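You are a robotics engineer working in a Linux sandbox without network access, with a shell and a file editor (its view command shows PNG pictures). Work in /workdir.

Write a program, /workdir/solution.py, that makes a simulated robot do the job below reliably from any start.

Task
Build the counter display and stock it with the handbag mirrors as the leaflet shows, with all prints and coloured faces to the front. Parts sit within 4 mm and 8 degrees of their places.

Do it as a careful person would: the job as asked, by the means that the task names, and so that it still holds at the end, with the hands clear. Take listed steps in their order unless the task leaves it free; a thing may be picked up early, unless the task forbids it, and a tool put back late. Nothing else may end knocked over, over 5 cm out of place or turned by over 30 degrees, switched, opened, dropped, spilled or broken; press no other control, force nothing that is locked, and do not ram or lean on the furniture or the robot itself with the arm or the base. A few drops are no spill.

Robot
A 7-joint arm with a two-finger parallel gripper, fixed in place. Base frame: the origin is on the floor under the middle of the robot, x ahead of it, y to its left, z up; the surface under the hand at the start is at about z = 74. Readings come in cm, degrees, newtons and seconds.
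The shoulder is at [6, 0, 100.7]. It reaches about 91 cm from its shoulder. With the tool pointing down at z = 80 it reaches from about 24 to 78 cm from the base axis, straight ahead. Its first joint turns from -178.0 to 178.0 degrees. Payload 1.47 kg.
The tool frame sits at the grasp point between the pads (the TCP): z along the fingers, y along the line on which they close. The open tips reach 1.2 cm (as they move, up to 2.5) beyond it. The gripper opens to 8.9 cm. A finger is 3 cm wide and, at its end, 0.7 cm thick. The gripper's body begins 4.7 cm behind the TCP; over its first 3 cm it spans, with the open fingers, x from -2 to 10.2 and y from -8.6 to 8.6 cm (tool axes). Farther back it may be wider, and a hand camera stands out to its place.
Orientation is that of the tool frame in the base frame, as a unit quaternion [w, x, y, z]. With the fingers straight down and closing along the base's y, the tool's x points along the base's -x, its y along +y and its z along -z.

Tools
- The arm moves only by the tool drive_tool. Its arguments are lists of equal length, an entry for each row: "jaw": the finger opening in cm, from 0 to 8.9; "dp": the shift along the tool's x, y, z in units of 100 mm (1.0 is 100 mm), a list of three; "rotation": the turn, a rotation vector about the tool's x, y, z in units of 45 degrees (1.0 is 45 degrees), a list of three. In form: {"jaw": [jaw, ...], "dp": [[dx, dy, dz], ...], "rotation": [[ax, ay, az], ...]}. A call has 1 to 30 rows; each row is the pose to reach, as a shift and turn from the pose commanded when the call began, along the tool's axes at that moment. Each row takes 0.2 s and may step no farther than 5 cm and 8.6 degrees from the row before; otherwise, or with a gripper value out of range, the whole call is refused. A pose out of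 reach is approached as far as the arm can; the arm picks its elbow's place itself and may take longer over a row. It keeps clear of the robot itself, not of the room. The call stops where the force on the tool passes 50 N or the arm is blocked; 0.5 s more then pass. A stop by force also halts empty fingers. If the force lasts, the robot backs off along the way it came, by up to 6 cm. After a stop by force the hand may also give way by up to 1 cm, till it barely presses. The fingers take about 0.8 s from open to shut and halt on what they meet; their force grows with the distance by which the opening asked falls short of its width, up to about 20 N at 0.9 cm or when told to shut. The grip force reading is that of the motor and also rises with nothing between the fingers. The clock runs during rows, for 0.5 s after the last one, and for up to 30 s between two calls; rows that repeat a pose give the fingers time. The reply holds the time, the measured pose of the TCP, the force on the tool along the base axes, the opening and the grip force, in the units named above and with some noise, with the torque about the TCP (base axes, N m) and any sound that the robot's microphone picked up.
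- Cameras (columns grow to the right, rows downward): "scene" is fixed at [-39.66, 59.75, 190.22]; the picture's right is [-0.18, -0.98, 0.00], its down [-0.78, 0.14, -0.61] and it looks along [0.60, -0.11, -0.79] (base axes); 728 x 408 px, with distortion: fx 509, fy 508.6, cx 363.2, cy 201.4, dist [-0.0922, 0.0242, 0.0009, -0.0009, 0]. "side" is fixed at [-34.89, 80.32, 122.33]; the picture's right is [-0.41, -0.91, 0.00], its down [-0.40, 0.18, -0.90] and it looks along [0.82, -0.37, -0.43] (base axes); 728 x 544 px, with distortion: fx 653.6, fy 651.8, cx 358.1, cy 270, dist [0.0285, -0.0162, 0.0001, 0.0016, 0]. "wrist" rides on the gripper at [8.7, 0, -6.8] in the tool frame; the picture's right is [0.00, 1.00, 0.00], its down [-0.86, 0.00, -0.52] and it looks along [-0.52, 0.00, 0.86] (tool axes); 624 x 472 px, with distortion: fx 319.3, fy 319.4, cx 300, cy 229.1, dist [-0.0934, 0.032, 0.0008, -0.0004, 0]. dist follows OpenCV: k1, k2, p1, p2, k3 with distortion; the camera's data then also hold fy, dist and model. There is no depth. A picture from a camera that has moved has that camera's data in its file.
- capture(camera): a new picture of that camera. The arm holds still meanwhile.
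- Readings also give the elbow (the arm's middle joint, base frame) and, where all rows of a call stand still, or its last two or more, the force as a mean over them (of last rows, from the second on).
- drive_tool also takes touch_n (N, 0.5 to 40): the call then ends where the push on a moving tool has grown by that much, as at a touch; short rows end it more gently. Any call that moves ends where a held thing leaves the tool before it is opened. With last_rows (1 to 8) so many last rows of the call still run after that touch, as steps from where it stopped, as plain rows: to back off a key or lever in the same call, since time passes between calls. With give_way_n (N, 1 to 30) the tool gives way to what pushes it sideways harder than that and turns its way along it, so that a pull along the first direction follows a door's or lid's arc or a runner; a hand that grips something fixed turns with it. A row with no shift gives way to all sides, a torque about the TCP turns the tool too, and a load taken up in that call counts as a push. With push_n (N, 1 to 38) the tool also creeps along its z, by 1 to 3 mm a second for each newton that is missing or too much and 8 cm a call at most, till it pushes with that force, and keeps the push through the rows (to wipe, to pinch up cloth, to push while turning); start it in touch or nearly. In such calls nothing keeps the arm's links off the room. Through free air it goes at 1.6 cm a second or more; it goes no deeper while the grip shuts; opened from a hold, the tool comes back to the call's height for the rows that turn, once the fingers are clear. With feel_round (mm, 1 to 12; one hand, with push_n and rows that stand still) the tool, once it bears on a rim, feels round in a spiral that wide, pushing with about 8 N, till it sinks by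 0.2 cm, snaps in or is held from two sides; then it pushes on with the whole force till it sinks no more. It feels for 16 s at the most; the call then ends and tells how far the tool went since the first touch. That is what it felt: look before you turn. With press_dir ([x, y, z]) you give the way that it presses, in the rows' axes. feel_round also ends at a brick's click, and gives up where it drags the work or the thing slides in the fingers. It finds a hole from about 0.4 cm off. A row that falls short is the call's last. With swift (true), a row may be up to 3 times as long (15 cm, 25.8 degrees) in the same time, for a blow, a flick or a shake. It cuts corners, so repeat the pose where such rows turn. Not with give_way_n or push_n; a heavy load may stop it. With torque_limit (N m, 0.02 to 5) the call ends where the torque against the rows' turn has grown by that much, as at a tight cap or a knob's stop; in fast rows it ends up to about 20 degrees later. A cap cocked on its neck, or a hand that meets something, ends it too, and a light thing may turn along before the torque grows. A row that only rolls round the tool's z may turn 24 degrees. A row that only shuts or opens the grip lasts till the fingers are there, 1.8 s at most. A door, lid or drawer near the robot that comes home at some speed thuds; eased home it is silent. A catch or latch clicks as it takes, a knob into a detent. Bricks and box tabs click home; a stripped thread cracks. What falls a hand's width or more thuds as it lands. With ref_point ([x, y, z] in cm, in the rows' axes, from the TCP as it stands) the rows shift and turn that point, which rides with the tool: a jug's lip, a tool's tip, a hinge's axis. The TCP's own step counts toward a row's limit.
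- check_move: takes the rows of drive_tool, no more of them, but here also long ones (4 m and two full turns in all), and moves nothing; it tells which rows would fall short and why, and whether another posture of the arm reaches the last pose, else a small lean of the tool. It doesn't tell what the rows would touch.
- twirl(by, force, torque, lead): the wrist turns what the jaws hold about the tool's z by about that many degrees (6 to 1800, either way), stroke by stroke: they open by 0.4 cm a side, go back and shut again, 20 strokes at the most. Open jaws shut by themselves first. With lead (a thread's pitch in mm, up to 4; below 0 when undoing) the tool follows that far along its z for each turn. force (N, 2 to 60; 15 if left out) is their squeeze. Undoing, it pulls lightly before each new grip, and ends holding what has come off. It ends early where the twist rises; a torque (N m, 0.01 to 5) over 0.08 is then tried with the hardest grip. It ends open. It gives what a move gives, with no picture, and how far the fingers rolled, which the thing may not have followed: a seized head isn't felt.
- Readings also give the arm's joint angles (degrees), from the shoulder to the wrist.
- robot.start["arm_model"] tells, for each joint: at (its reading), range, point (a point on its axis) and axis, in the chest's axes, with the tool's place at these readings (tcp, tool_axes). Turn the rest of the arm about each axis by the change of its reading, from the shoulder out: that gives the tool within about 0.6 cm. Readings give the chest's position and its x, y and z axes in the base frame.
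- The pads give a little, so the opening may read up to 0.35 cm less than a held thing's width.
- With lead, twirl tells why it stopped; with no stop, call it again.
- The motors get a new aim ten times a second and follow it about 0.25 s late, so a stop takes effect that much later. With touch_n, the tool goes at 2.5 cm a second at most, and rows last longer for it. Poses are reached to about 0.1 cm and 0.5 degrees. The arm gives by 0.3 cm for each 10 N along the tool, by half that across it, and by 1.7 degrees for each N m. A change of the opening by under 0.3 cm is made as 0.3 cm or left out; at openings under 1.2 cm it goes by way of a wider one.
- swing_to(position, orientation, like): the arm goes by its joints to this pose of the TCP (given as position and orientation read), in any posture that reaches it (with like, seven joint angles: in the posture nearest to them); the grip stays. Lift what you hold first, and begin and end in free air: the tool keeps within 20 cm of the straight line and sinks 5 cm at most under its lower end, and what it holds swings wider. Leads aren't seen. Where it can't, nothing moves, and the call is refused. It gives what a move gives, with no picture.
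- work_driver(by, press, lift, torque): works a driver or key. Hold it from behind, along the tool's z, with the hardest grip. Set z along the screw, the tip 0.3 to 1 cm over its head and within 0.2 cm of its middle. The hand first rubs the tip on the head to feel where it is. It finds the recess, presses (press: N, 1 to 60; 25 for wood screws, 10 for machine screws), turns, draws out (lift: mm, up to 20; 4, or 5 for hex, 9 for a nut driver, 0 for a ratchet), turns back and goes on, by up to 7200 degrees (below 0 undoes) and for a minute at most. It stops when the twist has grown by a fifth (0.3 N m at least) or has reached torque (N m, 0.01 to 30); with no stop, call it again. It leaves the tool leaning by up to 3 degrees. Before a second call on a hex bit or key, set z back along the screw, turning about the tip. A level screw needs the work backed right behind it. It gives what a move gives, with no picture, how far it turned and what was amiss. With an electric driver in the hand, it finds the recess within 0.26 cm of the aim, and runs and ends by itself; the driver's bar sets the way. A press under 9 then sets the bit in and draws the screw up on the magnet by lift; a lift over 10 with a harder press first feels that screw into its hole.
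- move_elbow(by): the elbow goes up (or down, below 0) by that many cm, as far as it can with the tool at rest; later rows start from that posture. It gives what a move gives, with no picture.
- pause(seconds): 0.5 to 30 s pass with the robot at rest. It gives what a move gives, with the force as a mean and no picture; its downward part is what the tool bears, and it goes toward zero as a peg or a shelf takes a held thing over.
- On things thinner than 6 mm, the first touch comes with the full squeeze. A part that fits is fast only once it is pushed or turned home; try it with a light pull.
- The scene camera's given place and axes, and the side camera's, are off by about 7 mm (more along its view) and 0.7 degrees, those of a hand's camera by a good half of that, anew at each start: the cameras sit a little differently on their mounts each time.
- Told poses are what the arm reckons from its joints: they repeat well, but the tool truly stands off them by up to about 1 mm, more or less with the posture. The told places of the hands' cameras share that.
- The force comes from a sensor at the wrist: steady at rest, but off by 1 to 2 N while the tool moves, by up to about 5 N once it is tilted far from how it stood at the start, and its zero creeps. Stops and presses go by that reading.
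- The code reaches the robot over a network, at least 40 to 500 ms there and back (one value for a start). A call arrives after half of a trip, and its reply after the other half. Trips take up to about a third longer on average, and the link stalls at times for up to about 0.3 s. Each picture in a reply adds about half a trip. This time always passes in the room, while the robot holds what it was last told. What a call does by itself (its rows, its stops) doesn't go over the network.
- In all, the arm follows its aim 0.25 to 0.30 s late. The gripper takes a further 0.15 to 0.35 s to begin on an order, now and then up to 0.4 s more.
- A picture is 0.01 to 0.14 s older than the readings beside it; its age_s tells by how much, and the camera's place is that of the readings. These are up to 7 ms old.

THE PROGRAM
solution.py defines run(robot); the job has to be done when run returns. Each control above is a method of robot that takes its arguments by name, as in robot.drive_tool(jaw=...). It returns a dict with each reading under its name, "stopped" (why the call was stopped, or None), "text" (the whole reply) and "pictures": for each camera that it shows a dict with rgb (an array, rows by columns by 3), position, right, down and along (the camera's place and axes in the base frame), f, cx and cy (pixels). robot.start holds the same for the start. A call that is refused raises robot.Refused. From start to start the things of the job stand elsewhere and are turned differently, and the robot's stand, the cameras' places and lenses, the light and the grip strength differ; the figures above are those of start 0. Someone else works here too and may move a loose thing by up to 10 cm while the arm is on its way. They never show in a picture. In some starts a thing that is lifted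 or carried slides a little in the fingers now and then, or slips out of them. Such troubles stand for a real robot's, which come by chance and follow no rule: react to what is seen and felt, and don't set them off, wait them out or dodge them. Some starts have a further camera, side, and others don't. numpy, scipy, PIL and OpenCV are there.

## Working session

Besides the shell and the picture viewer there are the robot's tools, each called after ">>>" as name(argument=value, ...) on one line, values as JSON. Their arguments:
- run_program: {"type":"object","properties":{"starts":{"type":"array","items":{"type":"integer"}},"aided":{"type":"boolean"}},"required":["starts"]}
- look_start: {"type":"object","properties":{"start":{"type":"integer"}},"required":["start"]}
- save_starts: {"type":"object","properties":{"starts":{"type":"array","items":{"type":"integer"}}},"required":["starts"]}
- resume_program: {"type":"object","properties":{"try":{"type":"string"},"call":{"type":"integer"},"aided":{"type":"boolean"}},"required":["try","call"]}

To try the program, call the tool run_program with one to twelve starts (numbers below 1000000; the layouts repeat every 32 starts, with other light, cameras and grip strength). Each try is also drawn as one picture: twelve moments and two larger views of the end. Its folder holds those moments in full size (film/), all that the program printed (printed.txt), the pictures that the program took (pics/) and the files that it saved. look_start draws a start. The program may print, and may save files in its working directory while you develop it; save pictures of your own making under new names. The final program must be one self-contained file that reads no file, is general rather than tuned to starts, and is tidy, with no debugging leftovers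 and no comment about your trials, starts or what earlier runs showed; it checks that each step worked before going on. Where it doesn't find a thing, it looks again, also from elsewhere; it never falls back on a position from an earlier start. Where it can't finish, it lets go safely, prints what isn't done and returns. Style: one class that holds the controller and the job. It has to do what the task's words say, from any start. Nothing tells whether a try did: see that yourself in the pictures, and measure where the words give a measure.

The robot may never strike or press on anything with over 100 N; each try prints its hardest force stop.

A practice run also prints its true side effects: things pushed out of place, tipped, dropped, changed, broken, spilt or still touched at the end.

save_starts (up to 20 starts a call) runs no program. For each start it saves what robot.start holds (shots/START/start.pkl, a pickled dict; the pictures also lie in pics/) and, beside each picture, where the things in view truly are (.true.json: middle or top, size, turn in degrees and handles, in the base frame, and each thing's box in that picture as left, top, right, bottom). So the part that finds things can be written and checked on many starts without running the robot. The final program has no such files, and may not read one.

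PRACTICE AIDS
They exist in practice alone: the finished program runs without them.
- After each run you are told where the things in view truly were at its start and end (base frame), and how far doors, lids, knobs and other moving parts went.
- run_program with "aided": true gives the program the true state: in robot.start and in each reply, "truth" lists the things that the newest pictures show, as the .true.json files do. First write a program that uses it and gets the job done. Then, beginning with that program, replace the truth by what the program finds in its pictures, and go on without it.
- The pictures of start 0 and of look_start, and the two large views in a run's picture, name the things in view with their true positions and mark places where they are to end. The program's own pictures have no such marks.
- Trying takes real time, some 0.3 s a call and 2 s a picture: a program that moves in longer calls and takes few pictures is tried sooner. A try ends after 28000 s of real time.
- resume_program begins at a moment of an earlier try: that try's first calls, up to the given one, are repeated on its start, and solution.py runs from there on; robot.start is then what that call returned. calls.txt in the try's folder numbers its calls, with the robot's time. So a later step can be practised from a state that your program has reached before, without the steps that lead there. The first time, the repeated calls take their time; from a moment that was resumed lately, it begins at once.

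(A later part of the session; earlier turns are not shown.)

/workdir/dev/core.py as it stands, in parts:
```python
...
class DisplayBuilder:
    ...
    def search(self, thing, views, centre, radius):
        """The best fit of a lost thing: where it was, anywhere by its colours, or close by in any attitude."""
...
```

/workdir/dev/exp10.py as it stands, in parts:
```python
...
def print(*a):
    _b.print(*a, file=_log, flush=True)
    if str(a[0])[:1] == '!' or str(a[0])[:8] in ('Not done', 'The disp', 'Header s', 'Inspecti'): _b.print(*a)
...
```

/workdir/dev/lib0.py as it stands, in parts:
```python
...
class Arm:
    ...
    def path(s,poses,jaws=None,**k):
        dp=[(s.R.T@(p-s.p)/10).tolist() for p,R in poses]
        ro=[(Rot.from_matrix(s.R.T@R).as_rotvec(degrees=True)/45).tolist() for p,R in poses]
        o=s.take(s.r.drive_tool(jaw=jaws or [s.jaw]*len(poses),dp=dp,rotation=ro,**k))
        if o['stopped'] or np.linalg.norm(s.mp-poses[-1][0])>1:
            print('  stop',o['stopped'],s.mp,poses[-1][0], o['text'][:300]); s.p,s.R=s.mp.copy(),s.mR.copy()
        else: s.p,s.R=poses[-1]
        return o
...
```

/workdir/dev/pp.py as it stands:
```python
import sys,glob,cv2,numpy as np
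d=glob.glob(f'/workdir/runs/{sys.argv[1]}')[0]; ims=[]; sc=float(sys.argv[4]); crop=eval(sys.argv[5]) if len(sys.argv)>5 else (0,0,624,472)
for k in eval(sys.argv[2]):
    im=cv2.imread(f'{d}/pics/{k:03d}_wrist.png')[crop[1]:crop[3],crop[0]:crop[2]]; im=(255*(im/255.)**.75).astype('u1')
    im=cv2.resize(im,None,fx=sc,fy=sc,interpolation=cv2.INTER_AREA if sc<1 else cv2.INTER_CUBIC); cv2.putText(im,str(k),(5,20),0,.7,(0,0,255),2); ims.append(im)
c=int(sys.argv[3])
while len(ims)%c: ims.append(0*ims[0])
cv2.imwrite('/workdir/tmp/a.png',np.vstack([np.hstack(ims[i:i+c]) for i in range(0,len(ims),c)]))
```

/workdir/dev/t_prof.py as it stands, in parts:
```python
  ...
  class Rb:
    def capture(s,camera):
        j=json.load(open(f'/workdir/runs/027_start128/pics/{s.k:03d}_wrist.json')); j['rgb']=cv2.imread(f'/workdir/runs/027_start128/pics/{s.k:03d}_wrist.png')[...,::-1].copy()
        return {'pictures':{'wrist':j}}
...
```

>>> resume_program(try="034_start162", call=77, aided=true)

```text
start 162: the program crashed; ended at 130 s after 1 calls; force stops 0; side effects: cd side0 is still touched; picture: runs/035_start162/film.png
truly, at the start (base frame, cm): display base middle [42.9, 32.9, 75.0], turned 54.0 degrees; stepped side middle [31.2, 58.5, 80.4], turned -78.0 degrees; sign post middle [29.1, 63.6, 84.3], turned 102.0 degrees; stepped side middle [32.3, 53.6, 80.4], turned -78.0 degrees; sign post middle [33.1, 67.8, 84.3], turned 102.0 degrees; slotted step middle [63.6, -4.9, 74.9], turned -35.0 degrees; slotted step middle [49.1, 15.7, 74.9], turned 50.0 degrees; slotted step middle [67.2, 3.8, 74.9], turned -48.0 degrees; header sign middle [81.4, 24.5, 76.7], turned 131.0 degrees; price ticket middle [70.9, 13.5, 76.5], turned -49.0 degrees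; handbag mirror middle [6.3, 47.2, 77.6], turned -39.0 degrees; handbag mirror middle [9.0, 50.5, 77.6], turned -39.0 degrees; handbag mirror middle [11.6, 53.7, 77.6], turned -39.0 degrees; handbag mirror middle [14.8, 45.7, 77.6], turned -39.0 degrees; handbag mirror middle [17.4, 48.9, 77.6], turned -39.0 degrees; handbag mirror middle [12.1, 42.5, 77.6], turned -39.0 degrees
truly, at the end (base frame, cm): display base middle [42.9, 32.9, 75.0], turned 54.0 degrees; stepped side middle [31.2, 58.4, 83.1], turned -78.0 degrees; sign post middle [29.1, 63.6, 84.3], turned 102.0 degrees; stepped side middle [36.2, 23.8, 80.1], turned 54.0 degrees; sign post middle [33.1, 67.8, 84.3], turned 102.0 degrees; slotted step middle [63.6, -4.9, 74.9], turned -35.0 degrees; slotted step middle [49.1, 15.7, 74.9], turned 50.0 degrees; slotted step middle [67.2, 3.8, 74.9], turned -48.0 degrees; header sign middle [81.4, 24.5, 76.7], turned 131.0 degrees; price ticket middle [70.9, 13.5, 76.5], turned -49.0 degrees; handbag mirror middle [6.3, 47.2, 77.6], turned -39.0 degrees; handbag mirror middle [9.0, 50.5, 77.6], turned -39.0 degrees; handbag mirror middle [11.6, 53.7, 77.6], turned -39.0 degrees; handbag mirror middle [14.8, 45.7, 77.6], turned -39.0 degrees; handbag mirror middle [17.4, 48.9, 77.6], turned -39.0 degrees; handbag mirror middle [12.1, 42.5, 77.6], turned -39.0 degrees
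Traceback (most recent call last):
  File "solution.py", line 4, in run
    print(r['t'], r['position'], r['orientation'], r['finger_gap'], r['ft_force'])
          ~^^^^^
KeyError: 't'
```

>>> resume_program(try="034_start162", call=81, aided=true)

```text
start 162: the program crashed; ended at 137 s after 1 calls; force stops 0; side effects: cd side0 is still touched; cd side0 does not stay where it was left; picture: runs/036_start162/film.png
truly, at the start (base frame, cm): display base middle [42.9, 32.9, 75.0], turned 54.0 degrees; stepped side middle [31.2, 58.5, 80.4], turned -78.0 degrees; sign post middle [29.1, 63.6, 84.3], turned 102.0 degrees; stepped side middle [32.3, 53.6, 80.4], turned -78.0 degrees; sign post middle [33.1, 67.8, 84.3], turned 102.0 degrees; slotted step middle [63.6, -4.9, 74.9], turned -35.0 degrees; slotted step middle [49.1, 15.7, 74.9], turned 50.0 degrees; slotted step middle [67.2, 3.8, 74.9], turned -48.0 degrees; header sign middle [81.4, 24.5, 76.7], turned 131.0 degrees; price ticket middle [70.9, 13.5, 76.5], turned -49.0 degrees; handbag mirror middle [6.3, 47.2, 77.6], turned -39.0 degrees; handbag mirror middle [9.0, 50.5, 77.6], turned -39.0 degrees; handbag mirror middle [11.6, 53.7, 77.6], turned -39.0 degrees; handbag mirror middle [14.8, 45.7, 77.6], turned -39.0 degrees; handbag mirror middle [17.4, 48.9, 77.6], turned -39.0 degrees; handbag mirror middle [12.1, 42.5, 77.6], turned -39.0 degrees
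truly, at the end (base frame, cm): display base middle [42.9, 32.9, 75.0], turned 54.0 degrees; stepped side middle [47.9, 43.4, 83.1], turned 54.0 degrees; sign post middle [29.1, 63.6, 84.3], turned 102.0 degrees; stepped side middle [36.2, 23.8, 80.1], turned 54.0 degrees; sign post middle [33.1, 67.8, 84.3], turned 102.0 degrees; slotted step middle [63.6, -4.9, 74.9], turned -35.0 degrees; slotted step middle [49.1, 15.7, 74.9], turned 50.0 degrees; slotted step middle [67.2, 3.8, 74.9], turned -48.0 degrees; header sign middle [81.4, 24.5, 76.7], turned 131.0 degrees; price ticket middle [70.9, 13.5, 76.5], turned -49.0 degrees; handbag mirror middle [6.3, 47.2, 77.6], turned -39.0 degrees; handbag mirror middle [9.0, 50.5, 77.6], turned -39.0 degrees; handbag mirror middle [11.6, 53.7, 77.6], turned -39.0 degrees; handbag mirror middle [14.8, 45.7, 77.6], turned -39.0 degrees; handbag mirror middle [17.4, 48.9, 77.6], turned -39.0 degrees; handbag mirror middle [12.1, 42.5, 77.6], turned -39.0 degrees
Traceback (most recent call last):
  File "solution.py", line 4, in run
    print(r['t'], r['position'], r['orientation'], r['finger_gap'], r['ft_force'])
          ~^^^^^
KeyError: 't'
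```

```bash
cd /workdir && cat > solution.py <<'E'
import numpy as np
def run(robot):
    r = robot.capture(camera="wrist")
    T = r['truth']; T = T if isinstance(T, list) else T['things']
    r = robot.pause(seconds=0.5)
    print(r['t'], r['position'], r['orientation'], r['finger_gap'], r['ft_force'], r['moment'])
    for t in T:
        if 'side' in t['name']: print({k: t[k] for k in t if k != 'box'})
E
```

```text
(no output)
```

>>> resume_program(try="034_start162", call=81, aided=true)

```text
start 162: the program ran to its end; ended at 138 s after 2 calls; force stops 0; side effects: cd side0 is still touched; cd side0 does not stay where it was left; picture: runs/037_start162/film.png
truly, at the start (base frame, cm): display base middle [42.9, 32.9, 75.0], turned 54.0 degrees; stepped side middle [31.2, 58.5, 80.4], turned -78.0 degrees; sign post middle [29.1, 63.6, 84.3], turned 102.0 degrees; stepped side middle [32.3, 53.6, 80.4], turned -78.0 degrees; sign post middle [33.1, 67.8, 84.3], turned 102.0 degrees; slotted step middle [63.6, -4.9, 74.9], turned -35.0 degrees; slotted step middle [49.1, 15.7, 74.9], turned 50.0 degrees; slotted step middle [67.2, 3.8, 74.9], turned -48.0 degrees; header sign middle [81.4, 24.5, 76.7], turned 131.0 degrees; price ticket middle [70.9, 13.5, 76.5], turned -49.0 degrees; handbag mirror middle [6.3, 47.2, 77.6], turned -39.0 degrees; handbag mirror middle [9.0, 50.5, 77.6], turned -39.0 degrees; handbag mirror middle [11.6, 53.7, 77.6], turned -39.0 degrees; handbag mirror middle [14.8, 45.7, 77.6], turned -39.0 degrees; handbag mirror middle [17.4, 48.9, 77.6], turned -39.0 degrees; handbag mirror middle [12.1, 42.5, 77.6], turned -39.0 degrees
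truly, at the end (base frame, cm): display base middle [42.9, 32.9, 75.0], turned 54.0 degrees; stepped side middle [47.9, 43.3, 83.1], turned 54.0 degrees; sign post middle [29.1, 63.6, 84.3], turned 102.0 degrees; stepped side middle [36.2, 23.8, 80.1], turned 54.0 degrees; sign post middle [33.1, 67.8, 84.3], turned 102.0 degrees; slotted step middle [63.6, -4.9, 74.9], turned -35.0 degrees; slotted step middle [49.1, 15.7, 74.9], turned 50.0 degrees; slotted step middle [67.2, 3.8, 74.9], turned -48.0 degrees; header sign middle [81.4, 24.5, 76.7], turned 131.0 degrees; price ticket middle [70.9, 13.5, 76.5], turned -49.0 degrees; handbag mirror middle [6.3, 47.2, 77.6], turned -39.0 degrees; handbag mirror middle [9.0, 50.5, 77.6], turned -39.0 degrees; handbag mirror middle [11.6, 53.7, 77.6], turned -39.0 degrees; handbag mirror middle [14.8, 45.7, 77.6], turned -39.0 degrees; handbag mirror middle [17.4, 48.9, 77.6], turned -39.0 degrees; handbag mirror middle [12.1, 42.5, 77.6], turned -39.0 degrees
138.2 [46.41, 44.21, 90.53] [0.007, 0.308, 0.951, 0.009] 0.8 [-2.2, 1.6, 12.8] [-0.13, -0.11, 0.0]
{'name': 'stepped side', 'centre': [47.9, 43.4, 83.1], 'size': [0.8, 12.6, 10.1], 'yaw': 54.0, 'tilt': 38, 'foot_top_z': [75.3, 91.0]}
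{'name': 'stepped side', 'centre': [36.2, 23.8, 80.1], 'size': [0.8, 12.6, 10.1], 'yaw': 54.0, 'tilt': 0, 'foot_top_z': [75.1, 85.2]}
```

>>> resume_program(try="034_start162", call=78, aided=true)

```text
start 162: the program ran to its end; ended at 133 s after 2 calls; force stops 0; side effects: cd side0 is still touched; picture: runs/038_start162/film.png
truly, at the start (base frame, cm): display base middle [42.9, 32.9, 75.0], turned 54.0 degrees; stepped side middle [31.2, 58.5, 80.4], turned -78.0 degrees; sign post middle [29.1, 63.6, 84.3], turned 102.0 degrees; stepped side middle [32.3, 53.6, 80.4], turned -78.0 degrees; sign post middle [33.1, 67.8, 84.3], turned 102.0 degrees; slotted step middle [63.6, -4.9, 74.9], turned -35.0 degrees; slotted step middle [49.1, 15.7, 74.9], turned 50.0 degrees; slotted step middle [67.2, 3.8, 74.9], turned -48.0 degrees; header sign middle [81.4, 24.5, 76.7], turned 131.0 degrees; price ticket middle [70.9, 13.5, 76.5], turned -49.0 degrees; handbag mirror middle [6.3, 47.2, 77.6], turned -39.0 degrees; handbag mirror middle [9.0, 50.5, 77.6], turned -39.0 degrees; handbag mirror middle [11.6, 53.7, 77.6], turned -39.0 degrees; handbag mirror middle [14.8, 45.7, 77.6], turned -39.0 degrees; handbag mirror middle [17.4, 48.9, 77.6], turned -39.0 degrees; handbag mirror middle [12.1, 42.5, 77.6], turned -39.0 degrees
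truly, at the end (base frame, cm): display base middle [42.9, 32.9, 75.0], turned 54.0 degrees; stepped side middle [33.2, 58.8, 92.5], turned -78.0 degrees; sign post middle [29.1, 63.6, 84.3], turned 102.0 degrees; stepped side middle [36.2, 23.8, 80.1], turned 54.0 degrees; sign post middle [33.1, 67.8, 84.3], turned 102.0 degrees; slotted step middle [63.6, -4.9, 74.9], turned -35.0 degrees; slotted step middle [49.1, 15.7, 74.9], turned 50.0 degrees; slotted step middle [67.2, 3.8, 74.9], turned -48.0 degrees; header sign middle [81.4, 24.5, 76.7], turned 131.0 degrees; price ticket middle [70.9, 13.5, 76.5], turned -49.0 degrees; handbag mirror middle [6.3, 47.2, 77.6], turned -39.0 degrees; handbag mirror middle [9.0, 50.5, 77.6], turned -39.0 degrees; handbag mirror middle [11.6, 53.7, 77.6], turned -39.0 degrees; handbag mirror middle [14.8, 45.7, 77.6], turned -39.0 degrees; handbag mirror middle [17.4, 48.9, 77.6], turned -39.0 degrees; handbag mirror middle [12.1, 42.5, 77.6], turned -39.0 degrees
133.3 [34.85, 59.13, 99.98] [0.002, 0.995, 0.102, 0.001] 0.8 [0.2, -0.2, -0.4] [0.03, 0.04, 0.0]
{'name': 'stepped side', 'centre': [33.2, 58.8, 92.5], 'size': [0.8, 12.6, 10.1], 'yaw': -78.0, 'tilt': 38, 'foot_top_z': [84.7, 100.4]}
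{'name': 'stepped side', 'centre': [36.2, 23.8, 80.1], 'size': [0.8, 12.6, 10.1], 'yaw': 54.0, 'tilt': 0, 'foot_top_z': [75.1, 85.2]}
```

>>> resume_program(try="034_start171", call=134, aided=true)

```text
start 171: the program ran to its end; ended at 265 s after 2 calls; force stops 0; side effects: cd side0 is still touched; picture: runs/039_start171/film.png
truly, at the start (base frame, cm): display base middle [45.2, 34.7, 75.0], turned -110.0 degrees; stepped side middle [31.5, 61.5, 80.4], turned -41.0 degrees; sign post middle [26.7, 64.3, 84.3], turned 139.0 degrees; stepped side middle [35.2, 58.2, 80.4], turned -41.0 degrees; sign post middle [27.4, 70.0, 84.3], turned 139.0 degrees; slotted step middle [58.8, -2.1, 74.9], turned -43.0 degrees; slotted step middle [62.7, 3.2, 74.9], turned -43.0 degrees; slotted step middle [67.5, 11.1, 74.9], turned -48.0 degrees; header sign middle [78.9, 26.9, 76.7], turned -56.0 degrees; price ticket middle [74.7, 14.8, 76.5], turned -45.0 degrees; handbag mirror middle [9.2, 49.5, 77.6], turned -43.0 degrees; handbag mirror middle [12.1, 52.5, 77.6], turned -43.0 degrees; handbag mirror middle [14.9, 55.6, 77.6], turned -43.0 degrees; handbag mirror middle [17.6, 47.5, 77.6], turned -43.0 degrees; handbag mirror middle [20.4, 50.5, 77.6], turned -43.0 degrees; handbag mirror middle [14.7, 44.4, 77.6], turned -43.0 degrees
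truly, at the end (base frame, cm): display base middle [45.2, 34.7, 75.0], turned -110.0 degrees; stepped side middle [41.1, 24.3, 84.9], turned -110.0 degrees; sign post middle [26.7, 64.3, 84.3], turned 139.0 degrees; stepped side middle [49.1, 45.2, 80.1], turned -110.0 degrees; sign post middle [27.4, 70.0, 84.3], turned 139.0 degrees; slotted step middle [58.8, -2.1, 74.9], turned -43.0 degrees; slotted step middle [62.7, 3.2, 74.9], turned -43.0 degrees; slotted step middle [67.5, 11.1, 74.9], turned -48.0 degrees; header sign middle [78.9, 26.9, 76.7], turned -56.0 degrees; price ticket middle [74.7, 14.8, 76.5], turned -45.0 degrees; handbag mirror middle [9.2, 49.5, 77.6], turned -43.0 degrees; handbag mirror middle [12.1, 52.5, 77.6], turned -43.0 degrees; handbag mirror middle [14.9, 55.6, 77.6], turned -43.0 degrees; handbag mirror middle [17.6, 47.5, 77.6], turned -43.0 degrees; handbag mirror middle [20.4, 50.5, 77.6], turned -43.0 degrees; handbag mirror middle [14.7, 44.4, 77.6], turned -43.0 degrees
264.8 [44.78, 22.89, 90.69] [-0.004, 0.985, -0.172, -0.015] 0.8 [0.2, 0.0, -0.2] [0.01, 0.02, 0.01]
{'name': 'stepped side', 'centre': [41.1, 24.3, 84.9], 'size': [0.8, 12.6, 10.1], 'yaw': -110.0, 'tilt': 2, 'foot_top_z': [79.6, 90.2]}
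{'name': 'stepped side', 'centre': [49.1, 45.2, 80.1], 'size': [0.8, 12.6, 10.1], 'yaw': -110.0, 'tilt': 0, 'foot_top_z': [75.1, 85.2]}
```

View /workdir/runs/034_start166/film.png

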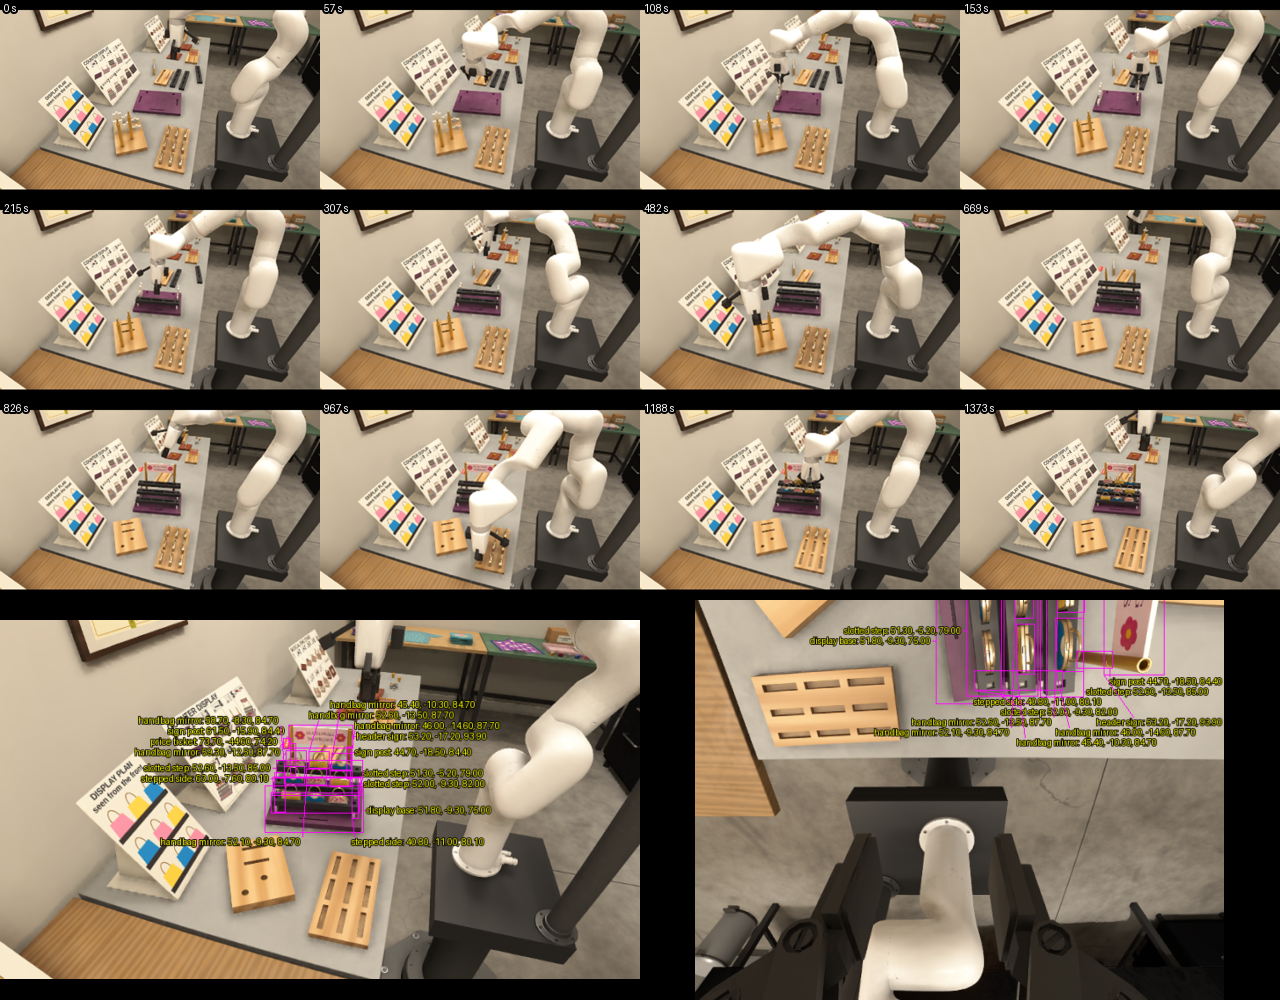

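```bash
cd /workdir && grep -n "" runs/034_start166/calls.txt | sed -n '270,450p' | awk '{printf "%s %s %s | ", $1, $2, substr($4,1,1)}' | sed 's/[0-9]*://g'; echo; ls runs/034_start166/pics | grep wrist.png | sed 's/_wrist.png//' | sort -n | cat -n | awk '{printf "%s:%s ", $1-1, $2}'; echo; grep capture runs/034_start166/calls.txt | cat -n | awk '{printf "%s:%s ", $1, $2}'
```

```text
270 511.4 d | 271 513.6 d | 272 513.7 c | 273 515.2 d | 274 517.0 d | 275 521.1 s | 276 522.8 d | 277 523.0 c | 278 524.4 d | 279 527.5 d | 280 527.7 c | 281 529.1 d | 282 530.6 d | 283 532.6 d | 284 532.7 c | 285 535.5 d | 286 540.6 s | 287 542.5 d | 288 542.7 c | 289 544.2 d | 290 546.3 d | 291 546.5 c | 292 548.0 d | 293 553.2 d | 294 554.5 d | 295 556.7 d | 296 556.9 c | 297 558.8 d | 298 560.7 d | 299 564.0 s | 300 567.3 s | 301 568.4 d | 302 568.6 c | 303 570.0 d | 304 573.1 d | 305 573.2 c | 306 574.7 d | 307 576.2 d | 308 578.1 d | 309 578.3 c | 310 581.3 d | 311 583.2 d | 312 585.9 p | 313 587.8 s | 314 589.0 d | 315 589.1 c | 316 591.7 s | 317 592.8 d | 318 593.0 c | 319 595.5 s | 320 596.6 d | 321 596.8 c | 322 599.4 s | 323 600.5 d | 324 600.7 c | 325 617.8 s | 326 618.9 d | 327 619.1 c | 328 622.2 s | 329 623.4 d | 330 623.5 c | 331 625.6 s | 332 626.7 d | 333 626.9 c | 334 630.6 s | 335 634.2 s | 336 635.3 d | 337 635.5 c | 338 649.5 d | 339 654.1 s | 340 655.2 d | 341 655.4 c | 342 656.8 d | 343 659.9 d | 344 660.1 c | 345 661.5 d | 346 662.8 d | 347 664.8 d | 348 664.9 c | 349 668.8 d | 350 670.8 d | 351 673.4 p | 352 676.6 s | 353 677.8 d | 354 678.0 c | 355 680.4 s | 356 681.5 d | 357 681.7 c | 358 684.2 s | 359 685.3 d | 360 685.6 c | 361 688.2 s | 362 689.3 d | 363 689.5 c | 364 706.6 s | 365 707.8 d | 366 708.0 c | 367 711.1 s | 368 712.2 d | 369 712.4 c | 370 714.4 s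 | 371 715.5 d | 372 715.7 c | 373 719.4 s | 374 723.0 s | 375 724.1 d | 376 724.3 c | 377 738.4 s | 378 739.5 d | 379 739.7 c | 380 742.6 s | 381 743.7 d | 382 743.9 c | 383 747.0 s | 384 748.1 d | 385 748.3 c | 386 750.6 s | 387 751.7 d | 388 751.9 c | 389 768.7 s | 390 769.8 d | 391 770.0 c | 392 772.8 d | 393 773.0 c | 394 780.6 d | 395 783.2 s | 396 785.0 s | 397 787.0 d | 398 787.2 c | 399 788.5 d | 400 791.7 d | 401 791.9 c | 402 793.2 d | 403 794.5 d | 404 797.3 d | 405 797.5 c | 406 799.3 d | 407 801.1 s | 408 802.9 s | 409 804.0 d | 410 804.2 c | 411 805.6 d | 412 807.7 d | 413 807.9 c | 414 809.3 d | 415 816.0 d | 416 819.6 d | 417 821.0 d | 418 823.1 d | 419 823.3 c | 420 825.6 d | 421 827.3 d | 422 829.1 s | 423 830.8 s | 424 831.9 d | 425 835.7 d | 426 838.5 d | 427 840.4 d | 428 841.5 d | 429 842.7 d | 430 843.9 d | 431 845.5 d | 432 846.7 d | 433 847.9 d | 434 849.7 s | 435 851.2 s | 436 852.4 d | 437 856.1 d | 438 859.2 d | 439 861.1 d | 440 863.8 d | 441 865.0 d | 442 866.5 d | 443 870.4 d | 444 873.9 d | 445 875.8 d | 446 876.9 d | 447 878.4 d | 448 879.8 d | 449 881.3 d | 450 883.6 d | 
0:000 1:005 2:007 3:011 4:013 5:017 6:019 7:024 8:028 9:032 10:035 11:039 12:043 13:048 14:056 15:059 16:064 17:069 18:073 19:078 20:083 21:089 22:095 23:098 24:103 25:108 26:111 27:116 28:120 29:126 30:130 31:133 32:138 33:142 34:146 35:151 36:156 37:159 38:164 39:168 40:171 41:177 42:182 43:185 44:189 45:196 46:199 47:203 48:206 49:210 50:213 51:216 52:221 53:236 54:239 55:242 56:246 57:249 58:253 59:256 60:260 61:266 62:269 63:273 64:278 65:281 66:286 67:291 68:295 69:299 70:304 71:307 72:313 73:318 74:321 75:325 76:330 77:333 78:338 79:344 80:348 81:352 82:358 83:361 84:364 85:368 86:371 87:374 88:377 89:382 90:386 91:389 92:393 93:400 94:403 95:406 96:409 97:413 98:416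 99:419 100:423 101:426 102:429 103:433 104:436 105:439 106:441 107:447 108:450 109:454 110:459 111:462 112:468 113:512 114:515 115:518 116:521 117:525 118:529 119:532 120:535 121:539 122:542 123:545 124:548 125:553 126:557 127:561 128:565 129:568 130:574 131:579 132:582 133:586 134:591 135:594 136:600 137:605 138:608 139:612 140:616 141:619 142:625 143:630 144:633 145:637 146:641 147:644 148:649 149:654 150:657 151:662 152:666 153:669 154:674 155:679 156:682 157:686 158:690 159:693 160:699 161:704 162:707 163:711 164:715 165:718 166:724 167:729 168:732 169:736 170:741 171:744 172:750 173:755 174:758 175:762 176:766 177:769 178:774 179:776 180:779 181:782 182:786 183:790 184:793 185:796 186:799 187:803 188:806 189:809 190:812 
1:4 2:6 3:9 4:11 5:14 6:16 7:20 8:23 9:26 10:29 11:32 12:35 13:39 14:45 15:48 16:52 17:56 18:59 19:63 20:67 21:72 22:77 23:80 24:84 25:88 26:91 27:95 28:99 29:104 30:107 31:110 32:114 33:118 34:121 35:126 36:130 37:133 38:137 39:141 40:144 41:149 42:153 43:156 44:160 45:166 46:169 47:172 48:175 49:178 50:181 51:184 52:188 53:201 54:204 55:207 56:210 57:213 58:216 59:219 60:223 61:228 62:231 63:235 64:239 65:242 66:247 67:252 68:255 69:259 70:264 71:267 72:272 73:277 74:280 75:284 76:288 77:291 78:296 79:302 80:305 81:309 82:315 83:318 84:321 85:324 86:327 87:330 88:333 89:337 90:341 91:344 92:348 93:354 94:357 95:360 96:363 97:366 98:369 99:372 100:376 101:379 102:382 103:385 104:388 105:391 106:393 107:398 108:401 109:405 110:410 111:413 112:419 113:458 114:461 115:464 116:467 117:471 118:474 119:477 120:480 121:484 122:487 123:490 124:493 125:498 126:501 127:505 128:509 129:512 130:518 131:523 132:526 133:530 134:534 135:537 136:543 137:548 138:551 139:555 140:559 141:562 142:567 143:572 144:575 145:579 146:583 147:586 148:591 149:596 150:599 151:603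 152:607 153:610 154:615 155:620 156:623 157:627 158:631 159:634 160:639 161:644 162:647 163:651 164:655 165:658 166:664 167:669 168:672 169:676 170:680 171:683 172:689 173:694 174:697 175:701 176:705 177:708 178:713 179:715 180:718 181:721 182:724 183:728 184:731 185:734 186:737 187:741 188:744 189:747 190:750 
```

```bash
cd /workdir && python3 dev/pp.py 034_start166 "[348,352,358,361,371,374,377,382,393,400,403,406,413,423,426,436]" 4 0.6
```

```text
(no output)
```

View /workdir/tmp/a.png

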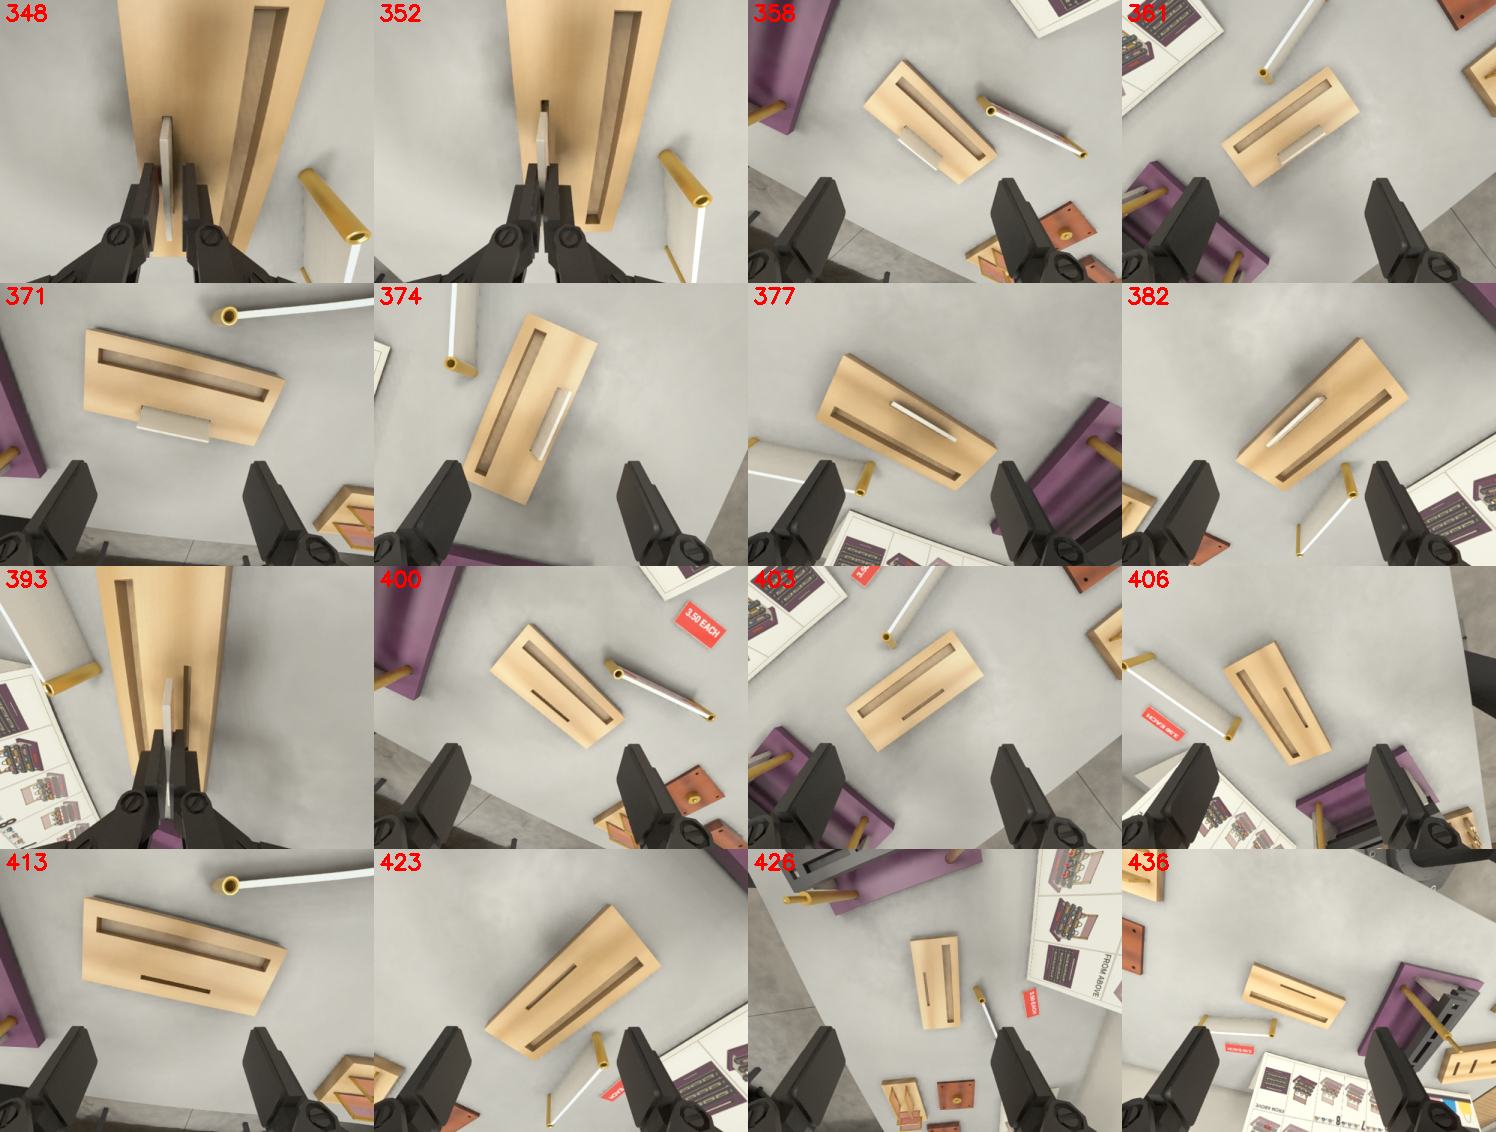

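```bash
cd /workdir && python3 - <<'E'
import glob,re,collections,os
c=collections.Counter(); n=0; per=[]
for d in sorted(glob.glob('runs/0[12][0-9]_*')+glob.glob('runs/03[0-4]_*')):
    r=int(d[5:8])
    f=d+'/log.txt' if os.path.exists(d+'/log.txt') else d+'/printed.txt'
    if not os.path.exists(f): continue
    t=open(f).read()
    if 'inject' in t.lower() or 'class Drop' in open(d+'/solution.py').read(): continue
    if 'The display is built' not in t and 'Not done' not in t: continue
    k=re.findall(r'the (\w+) slipped out',t); n+=1; per.append(len(k))
    c.update(['mirror' if x in('pink','blue','yellow') else x for x in k])
print(n,c,collections.Counter(per))
for k,m in dict(side=2,step=3,post=2,ticket=1,header=1,mirror=9).items(): print(k, round(c[k]/m/n,3))
E
ls runs | awk -F_ '{print $1}' | uniq -c | tr '\n' ' '; du -sh runs; df -h /workdir | tail -1; head -30 dev/exp9.py | cut -c1-200
```

```text
97 Counter({'mirror': 27, 'step': 10, 'ticket': 9, 'post': 4, 'side': 3, 'header': 3}) Counter({0: 64, 2: 15, 1: 14, 3: 4})
side 0.015
step 0.034
post 0.021
ticket 0.093
header 0.031
mirror 0.031
      1 002       1 004       1 005       1 006       1 007       1 008       1 009       1 010       1 011       1 012       1 013      10 014       6 015       8 016      12 017       6 018       6 019       6 020       6 021       4 022       6 023       6 024       6 025      12 026      12 027       1 028      12 029      12 030       2 031       6 032       6 033      12 034       1 035       1 036       1 037       1 038       1 039 24G	runs
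/dev/vda        252G   25G   57G  31% /
ODDS = {'side': .45, 'step': .3, 'post': .45, 'ticket': .6, 'header': .6}
class Dropper(Dev):
    doom = None; calls = 0
    def pick(self, move):
        self.doom, self.calls = None, 0
        if not hasattr(move.part, 'dropped') and self.rng.random() < ODDS.get(move.part.kind, .45):
            self.doom = self.rng.choice(['lift', 'lift', 'rise', 'swing'])
        move.part.dropped = True
        super().pick(move)
    def drop(self, before, after):
        print('  DROP', self.held.kind, self.doom); self.doom = None
        path = [*before, *after][-30:]; n = len(path) - len(after)
        rows = np.array([untwist(inv(self.aim) @ p) for p in path])
        self.take_reply(self.robot.drive_tool(jaw=[0.0] * n + [min(8.9, self.gap + 0.7)] * len(after), dp=(rows[:, :3] / 10).tolist(), rotation=(rows[:, 3:] / (45 * DEG)).tolist()))
        self.aim = self.tool
        self.take_reply(self.robot.pause(seconds=1))
        self.lose(self.held, 'was dropped')
    def follow(self, poses, **o):
        if self.held and self.doom:
            self.calls += 1
            if self.doom == 'lift' and self.calls == 1:
                k = self.rng.integers(2, 5); self.drop(poses[:k], [*poses[k:], poses[-1]][:3])
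            if self.doom == 'rise' and self.calls == 2:
                k = self.rng.integers(0, 3); self.drop(poses[:k], [*poses[k:], poses[-1], poses[-1]][:3])
        return super().follow(poses, **o)
    def swing(self, goal, end):
        if self.held and self.doom:
            n = int(np.abs(end - self.joints).sum() / (6 * DEG)) + 6
            P = [self.forward(q)[0] for q in np.linspace(self.joints, end, n)[1:]]
            ok = all(apart(a, b)[0] < 4.9 and apart(a, b)[1] < 8.5 for a, b in zip([self.aim] + P, P))
```

```bash
cd /workdir && python3 - <<'E'
import glob,re,collections,os,numpy as np
out=collections.defaultdict(list); tot=collections.Counter()
for d in sorted(glob.glob('runs/0[0-3][0-9]_*')):
    f=d+'/log.txt'
    if not os.path.exists(f): continue
    t=open(f).read()
    if 'TRUTH' not in t: continue
    for blk in t.split(' plan ')[1:]:
        kind=blk.split()[0]; kind='mirror' if kind in('pink','blue','yellow') else kind
        g=re.search(r'gcost ([\d.]+)',blk)
        if g and float(g.group(1))>1.9: continue
        L=re.findall(r'TRUTH v(\d+) (.*?) off\(tool axes\) \[(.*?)\] dz (\S+) tilt (\d+) vs (\d+)',blk)
        if not L: continue
        tot[kind]+=1
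        offs=[(int(v),np.array(o.split(),float),float(dz),int(a)-int(b)) for v,nm,o,dz,a,b in L]
        big=[(v,o,dz,a) for v,o,dz,a in offs if 0.3<np.linalg.norm(o)<4]
        if big: out[kind].append(f"{d[5:]}:v{big[0][0]}({[x[0] for x in offs].index(big[0][0])}) dz{big[0][2]} t{big[0][3]} n{len(big)}")
for k in tot: print(k,tot[k],len(out[k]),' | '.join(out[k]))
E
```

```text
side 132 13 018_start14:v22(0) dz-0.24 t0 n1 | 018_start14:v66(0) dz-0.32 t-1 n1 | 019_start14:v15(0) dz-0.31 t0 n3 | 019_start14:v21(0) dz-0.28 t-1 n4 | 020_start0:v32(1) dz-0.31 t0 n1 | 024_start204:v15(0) dz0.14 t0 n1 | 024_start204:v28(2) dz0.06 t0 n1 | 024_start204:v32(0) dz0.08 t0 n1 | 025_start204:v28(2) dz0.09 t0 n1 | 025_start204:v32(0) dz0.13 t0 n1 | 025_start206:v26(1) dz-0.74 t4 n1 | 032_start213:v16(1) dz-0.52 t3 n3 | 033_start217:v22(1) dz-0.57 t4 n1
step 172 13 016_start35:v40(0) dz-2.79 t0 n2 | 016_start36:v33(1) dz-0.52 t0 n1 | 017_start60:v28(1) dz-0.53 t0 n1 | 018_start14:v45(0) dz-0.39 t0 n1 | 018_start14:v80(0) dz-0.41 t0 n1 | 019_start14:v28(0) dz-0.29 t0 n3 | 019_start14:v34(0) dz-0.29 t0 n3 | 019_start14:v40(0) dz-0.37 t0 n3 | 025_start204:v57(1) dz-0.04 t0 n1 | 032_start212:v47(1) dz-0.38 t0 n1 | 033_start215:v34(1) dz-0.54 t0 n1 | 033_start215:v40(1) dz-0.59 t0 n1 | 033_start245:v44(1) dz-0.33 t1 n1
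post 142 13 016_start37:v51(0) dz0.01 t0 n1 | 018_start12:v43(0) dz0.01 t0 n1 | 018_start14:v38(0) dz-0.42 t-1 n1 | 018_start14:v73(0) dz-0.33 t-1 n1 | 019_start14:v46(0) dz-0.34 t0 n3 | 019_start14:v52(0) dz-0.43 t-1 n3 | 022_start6:v95(2) dz0.3 t0 n1 | 024_start202:v105(2) dz-0.32 t0 n1 | 024_start204:v93(1) dz0.19 t0 n1 | 025_start202:v67(1) dz-0.24 t0 n1 | 025_start202:v84(1) dz0.03 t1 n1 | 025_start204:v82(0) dz0.34 t0 n1 | 033_start217:v55(0) dz-0.05 t0 n1
ticket 70 5 016_start34:v59(2) dz-0.42 t1 n1 | 019_start14:v58(0) dz-0.36 t0 n5 | 019_start35:v66(1) dz-0.46 t0 n2 | 024_start204:v109(1) dz-0.04 t8 n4 | 032_start209:v72(1) dz-0.47 t0 n3
header 78 10 016_start37:v64(1) dz-0.36 t1 n4 | 017_start60:v64(1) dz0.47 t2 n1 | 018_start14:v59(0) dz-0.37 t0 n1 | 019_start14:v66(0) dz-0.36 t0 n1 | 024_start203:v184(3) dz0.19 t17 n4 | 024_start204:v158(2) dz-0.27 t1 n1 | 025_start206:v143(1) dz-0.56 t2 n1 | 025_start207:v105(1) dz0.43 t0 n1 | 032_start210:v94(1) dz0.29 t1 n1 | 032_start211:v63(0) dz0.39 t0 n3
mirror 525 61 016_start34:v83(2) dz-0.23 t-1 n1 | 016_start36:v83(1) dz-0.02 t-1 n1 | 016_start39:v76(1) dz-0.49 t1 n1 | 016_start39:v90(3) dz-0.21 t1 n1 | 017_start32:v83(2) dz-0.11 t0 n1 | 017_start36:v87(2) dz-0.3 t1 n1 | 017_start36:v107(0) dz-0.62 t0 n2 | 017_start36:v126(1) dz-1.04 t2 n18 | 017_start40:v76(1) dz-0.05 t0 n1 | 017_start41:v76(1) dz-0.68 t1 n2 | 017_start56:v76(1) dz-0.01 t-1 n1 | 017_start60:v82(1) dz-0.91 t0 n5 | 018_start10:v92(0) dz-0.01 t16 n1 | 018_start10:v106(0) dz0.04 t15 n1 | 018_start12:v90(0) dz0.06 t15 n1 | 018_start14:v15(0) dz-0.35 t0 n1 | 018_start14:v31(0) dz-0.31 t0 n1 | 018_start14:v94(0) dz-0.34 t0 n1 | 018_start14:v101(0) dz-0.3 t1 n1 | 018_start15:v106(0) dz0.04 t15 n1 | 019_start14:v72(0) dz-0.27 t0 n3 | 019_start14:v79(1) dz-0.38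 t0 n1 | 019_start14:v94(0) dz-0.33 t-1 n3 | 019_start14:v106(0) dz-0.27 t0 n3 | 019_start14:v112(0) dz-0.29 t0 n3 | 019_start14:v118(0) dz-0.19 t0 n3 | 019_start14:v124(0) dz-0.29 t0 n3 | 019_start14:v132(2) dz0.67 t0 n1 | 019_start35:v95(1) dz-0.67 t1 n1 | 019_start35:v101(1) dz-1.09 t1 n1 | 019_start35:v113(1) dz-0.6 t1 n1 | 019_start36:v116(1) dz-0.38 t0 n1 | 019_start37:v84(1) dz-0.62 t1 n1 | 019_start37:v90(1) dz-0.44 t1 n1 | 019_start37:v102(1) dz-0.4 t1 n1 | 020_start0:v130(1) dz-0.7 t1 n1 | 020_start0:v147(1) dz-0.82 t2 n2 | 020_start0:v159(0) dz-0.11 t14 n1 | 020_start0:v233(0) dz-0.23 t-2 n1 | 020_start0:v277(1) dz-0.34 t0 n1 | 020_start8:v134(0) dz0.13 t-4 n2 | 022_start3:v166(2) dz-0.34 t2 n1 | 022_start6:v177(0) dz0.73 t-3 n2 | 024_start200:v159(0) dz0.05 t-2 n2 | 024_start202:v181(0) dz0.51 t-2 n4 | 024_start205:v225(0) dz-0.09 t-5 n1 | 025_start200:v149(0) dz0.04 t-3 n1 | 025_start200:v248(2) dz-0.25 t1 n1 | 025_start202:v132(2) dz-0.37 t1 n1 | 025_start202:v149(2) dz-0.46 t0 n1 | 025_start204:v137(0) dz0.19 t-2 n1 | 025_start206:v232(1) dz-0.49 t1 n1 | 025_start207:v122(2) dz-0.21 t1 n1 | 025_start208:v149(0) dz0.56 t-11 n2 | 032_start212:v118(1) dz-0.34 t1 n1 | 032_start213:v73(0) dz-0.67 t1 n1 | 032_start213:v161(1) dz-0.4 t0 n1 | 033_start216:v126(1) dz-0.36 t1 n1 | 033_start217:v102(1) dz-0.49 t0 n1 | 033_start217:v126(1) dz-0.35 t1 n1 | 033_start245:v133(1) dz-0.51 t1 n1
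```

```bash
cd /workdir && cat > solution.py <<'E'
def run(robot):
    print(robot.start['text'][:1500])
    r = robot.capture(camera="wrist")
    T = r['truth']; T = T if isinstance(T, list) else T['things']
    for t in T:
        if 'ticket' in t['name']: print({k: t[k] for k in t if k != 'box'})
E
```

```text
(no output)
```

>>> resume_program(try="034_start166", call=427, aided=true)

```text
start 166: the program ran to its end; ended at 841 s after 1 calls; force stops 0; side effects: cd ticket is still touched; picture: runs/040_start166/film.png
truly, at the start (base frame, cm): display base middle [51.8, -9.3, 75.0], turned -171.0 degrees; stepped side middle [59.5, 18.1, 80.4], turned -59.0 degrees; sign post middle [55.8, 22.2, 84.3], turned 121.0 degrees; stepped side middle [62.0, 13.8, 80.4], turned -59.0 degrees; sign post middle [58.2, 27.5, 84.3], turned 121.0 degrees; slotted step middle [31.9, -51.2, 74.9], turned 100.0 degrees; slotted step middle [40.9, -39.7, 74.9], turned -91.0 degrees; slotted step middle [47.4, -41.0, 74.9], turned -91.0 degrees; header sign middle [67.0, -49.6, 76.7], turned 107.0 degrees; price ticket middle [53.5, -39.1, 76.5], turned -92.0 degrees; handbag mirror middle [31.5, 27.8, 77.6], turned -88.0 degrees; handbag mirror middle [35.7, 27.9, 77.6], turned -88.0 degrees; handbag mirror middle [39.9, 28.1, 77.6], turned -88.0 degrees; handbag mirror middle [36.0, 20.4, 77.6], turned -88.0 degrees; handbag mirror middle [40.2, 20.6, 77.6], turned -88.0 degrees; handbag mirror middle [31.8, 20.3, 77.6], turned -88.0 degrees
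truly, at the end (base frame, cm): display base middle [51.8, -9.3, 75.0], turned -171.0 degrees; stepped side middle [40.8, -11.0, 80.1], turned -171.0 degrees; sign post middle [44.7, -18.5, 84.4], turned -141.0 degrees; stepped side middle [63.0, -7.6, 80.1], turned -171.0 degrees; sign post middle [61.5, -15.9, 84.4], turned 9.0 degrees; slotted step middle [51.9, -9.3, 82.0], turned -171.0 degrees; slotted step middle [51.3, -5.2, 79.0], turned 9.0 degrees; slotted step middle [52.6, -13.5, 85.0], turned 9.0 degrees; header sign middle [53.2, -17.2, 93.9], turned -171.0 degrees; price ticket middle [76.3, -46.7, 74.2], turned -78.0 degrees; handbag mirror middle [31.5, 27.8, 77.6], turned -88.0 degrees; handbag mirror middle [35.7, 27.9, 77.6], turned -88.0 degrees; handbag mirror middle [39.9, 28.1, 77.6], turned -88.0 degrees; handbag mirror middle [36.0, 20.4, 77.6], turned -88.0 degrees; handbag mirror middle [40.2, 20.6, 77.6], turned -88.0 degrees; handbag mirror middle [31.8, 20.3, 77.6], turned -88.0 degrees
t: 840.4
position: [75.4, -46.26, 77.1]
orientation: [0.005, 0.904, -0.001, 0.427]
ft_force: [1.2, -1.3, 6.4]
moment: [-0.04, -0.18, -0.07]
finger_gap: 0.0
grip_force: 22.5
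joint angles: [-36.4, 103.6, 39.9, -4.5, 3.6, 45.1, -60.7]
elbow: [30.19, -13.58, 89.89]
out of reach, approached as far as the arm can: row 6 (row 6: joint 4 at its end (1 is at the shoulder); short by 0.3 cm and 0.0 degrees)
joints allow a turn about the tool's z of: [230.0, -110.0]
chest position: [-0.01, 0.01, 100.72]
chest axes: [[1.0, 0.0, 0.0001], [0.0, 1.0, -0.0001], [-0.0001, 0.0001, 1.0]]
{'name': 'price ticket', 'centre': [76.3, -46.7, 74.2], 'size': [8.0, 0.4, 3.2], 'yaw': -78.0, 'tilt': 90, 'foot_top_z': [74.0, 74.4]}
```

>>> resume_program(try="034_start166", call=424, aided=true)

```text
start 166: the program ran to its end; ended at 832 s after 1 calls; force stops 0; side effects: none; picture: runs/041_start166/film.png
truly, at the start (base frame, cm): display base middle [51.8, -9.3, 75.0], turned -171.0 degrees; stepped side middle [59.5, 18.1, 80.4], turned -59.0 degrees; sign post middle [55.8, 22.2, 84.3], turned 121.0 degrees; stepped side middle [62.0, 13.8, 80.4], turned -59.0 degrees; sign post middle [58.2, 27.5, 84.3], turned 121.0 degrees; slotted step middle [31.9, -51.2, 74.9], turned 100.0 degrees; slotted step middle [40.9, -39.7, 74.9], turned -91.0 degrees; slotted step middle [47.4, -41.0, 74.9], turned -91.0 degrees; header sign middle [67.0, -49.6, 76.7], turned 107.0 degrees; price ticket middle [53.5, -39.1, 76.5], turned -92.0 degrees; handbag mirror middle [31.5, 27.8, 77.6], turned -88.0 degrees; handbag mirror middle [35.7, 27.9, 77.6], turned -88.0 degrees; handbag mirror middle [39.9, 28.1, 77.6], turned -88.0 degrees; handbag mirror middle [36.0, 20.4, 77.6], turned -88.0 degrees; handbag mirror middle [40.2, 20.6, 77.6], turned -88.0 degrees; handbag mirror middle [31.8, 20.3, 77.6], turned -88.0 degrees
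truly, at the end (base frame, cm): display base middle [51.8, -9.3, 75.0], turned -171.0 degrees; stepped side middle [40.8, -11.0, 80.1], turned -171.0 degrees; sign post middle [44.7, -18.5, 84.4], turned -141.0 degrees; stepped side middle [63.0, -7.6, 80.1], turned -171.0 degrees; sign post middle [61.5, -15.9, 84.4], turned 9.0 degrees; slotted step middle [51.9, -9.3, 82.0], turned -171.0 degrees; slotted step middle [51.3, -5.2, 79.0], turned 9.0 degrees; slotted step middle [52.6, -13.5, 85.0], turned 9.0 degrees; header sign middle [53.2, -17.2, 93.9], turned -171.0 degrees; price ticket middle [77.5, -47.6, 74.2], turned -78.0 degrees; handbag mirror middle [31.5, 27.8, 77.6], turned -88.0 degrees; handbag mirror middle [35.7, 27.9, 77.6], turned -88.0 degrees; handbag mirror middle [39.9, 28.1, 77.6], turned -88.0 degrees; handbag mirror middle [36.0, 20.4, 77.6], turned -88.0 degrees; handbag mirror middle [40.2, 20.6, 77.6], turned -88.0 degrees; handbag mirror middle [31.8, 20.3, 77.6], turned -88.0 degrees
t: 831.9
position: [71.48, -47.47, 81.65]
orientation: [0.0, 0.907, 0.001, 0.421]
ft_force: [-0.5, 0.2, -0.5]
mean force: [-0.6, 0.22, -0.56]
moment: [0.0, -0.04, -0.03]
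finger_gap: 0.0
grip_force: 22.3
joint angles: [-49.9, 63.1, 17.3, 62.3, 46.4, 26.3, -84.1]
elbow: [25.47, -20.7, 109.49]
joints allow a turn about the tool's z of: [260.0, -140.0]
chest position: [-0.0, -0.0, 100.72]
chest axes: [[1.0, 0.0, 0.0], [0.0, 1.0, 0.0], [0.0, 0.0, 1.0]]
{'name': 'price ticket', 'centre': [77.5, -47.6, 74.2], 'size': [8.0, 0.4, 3.2], 'yaw': -78.0, 'tilt': 90, 'foot_top_z': [74.0, 74.4]}
```

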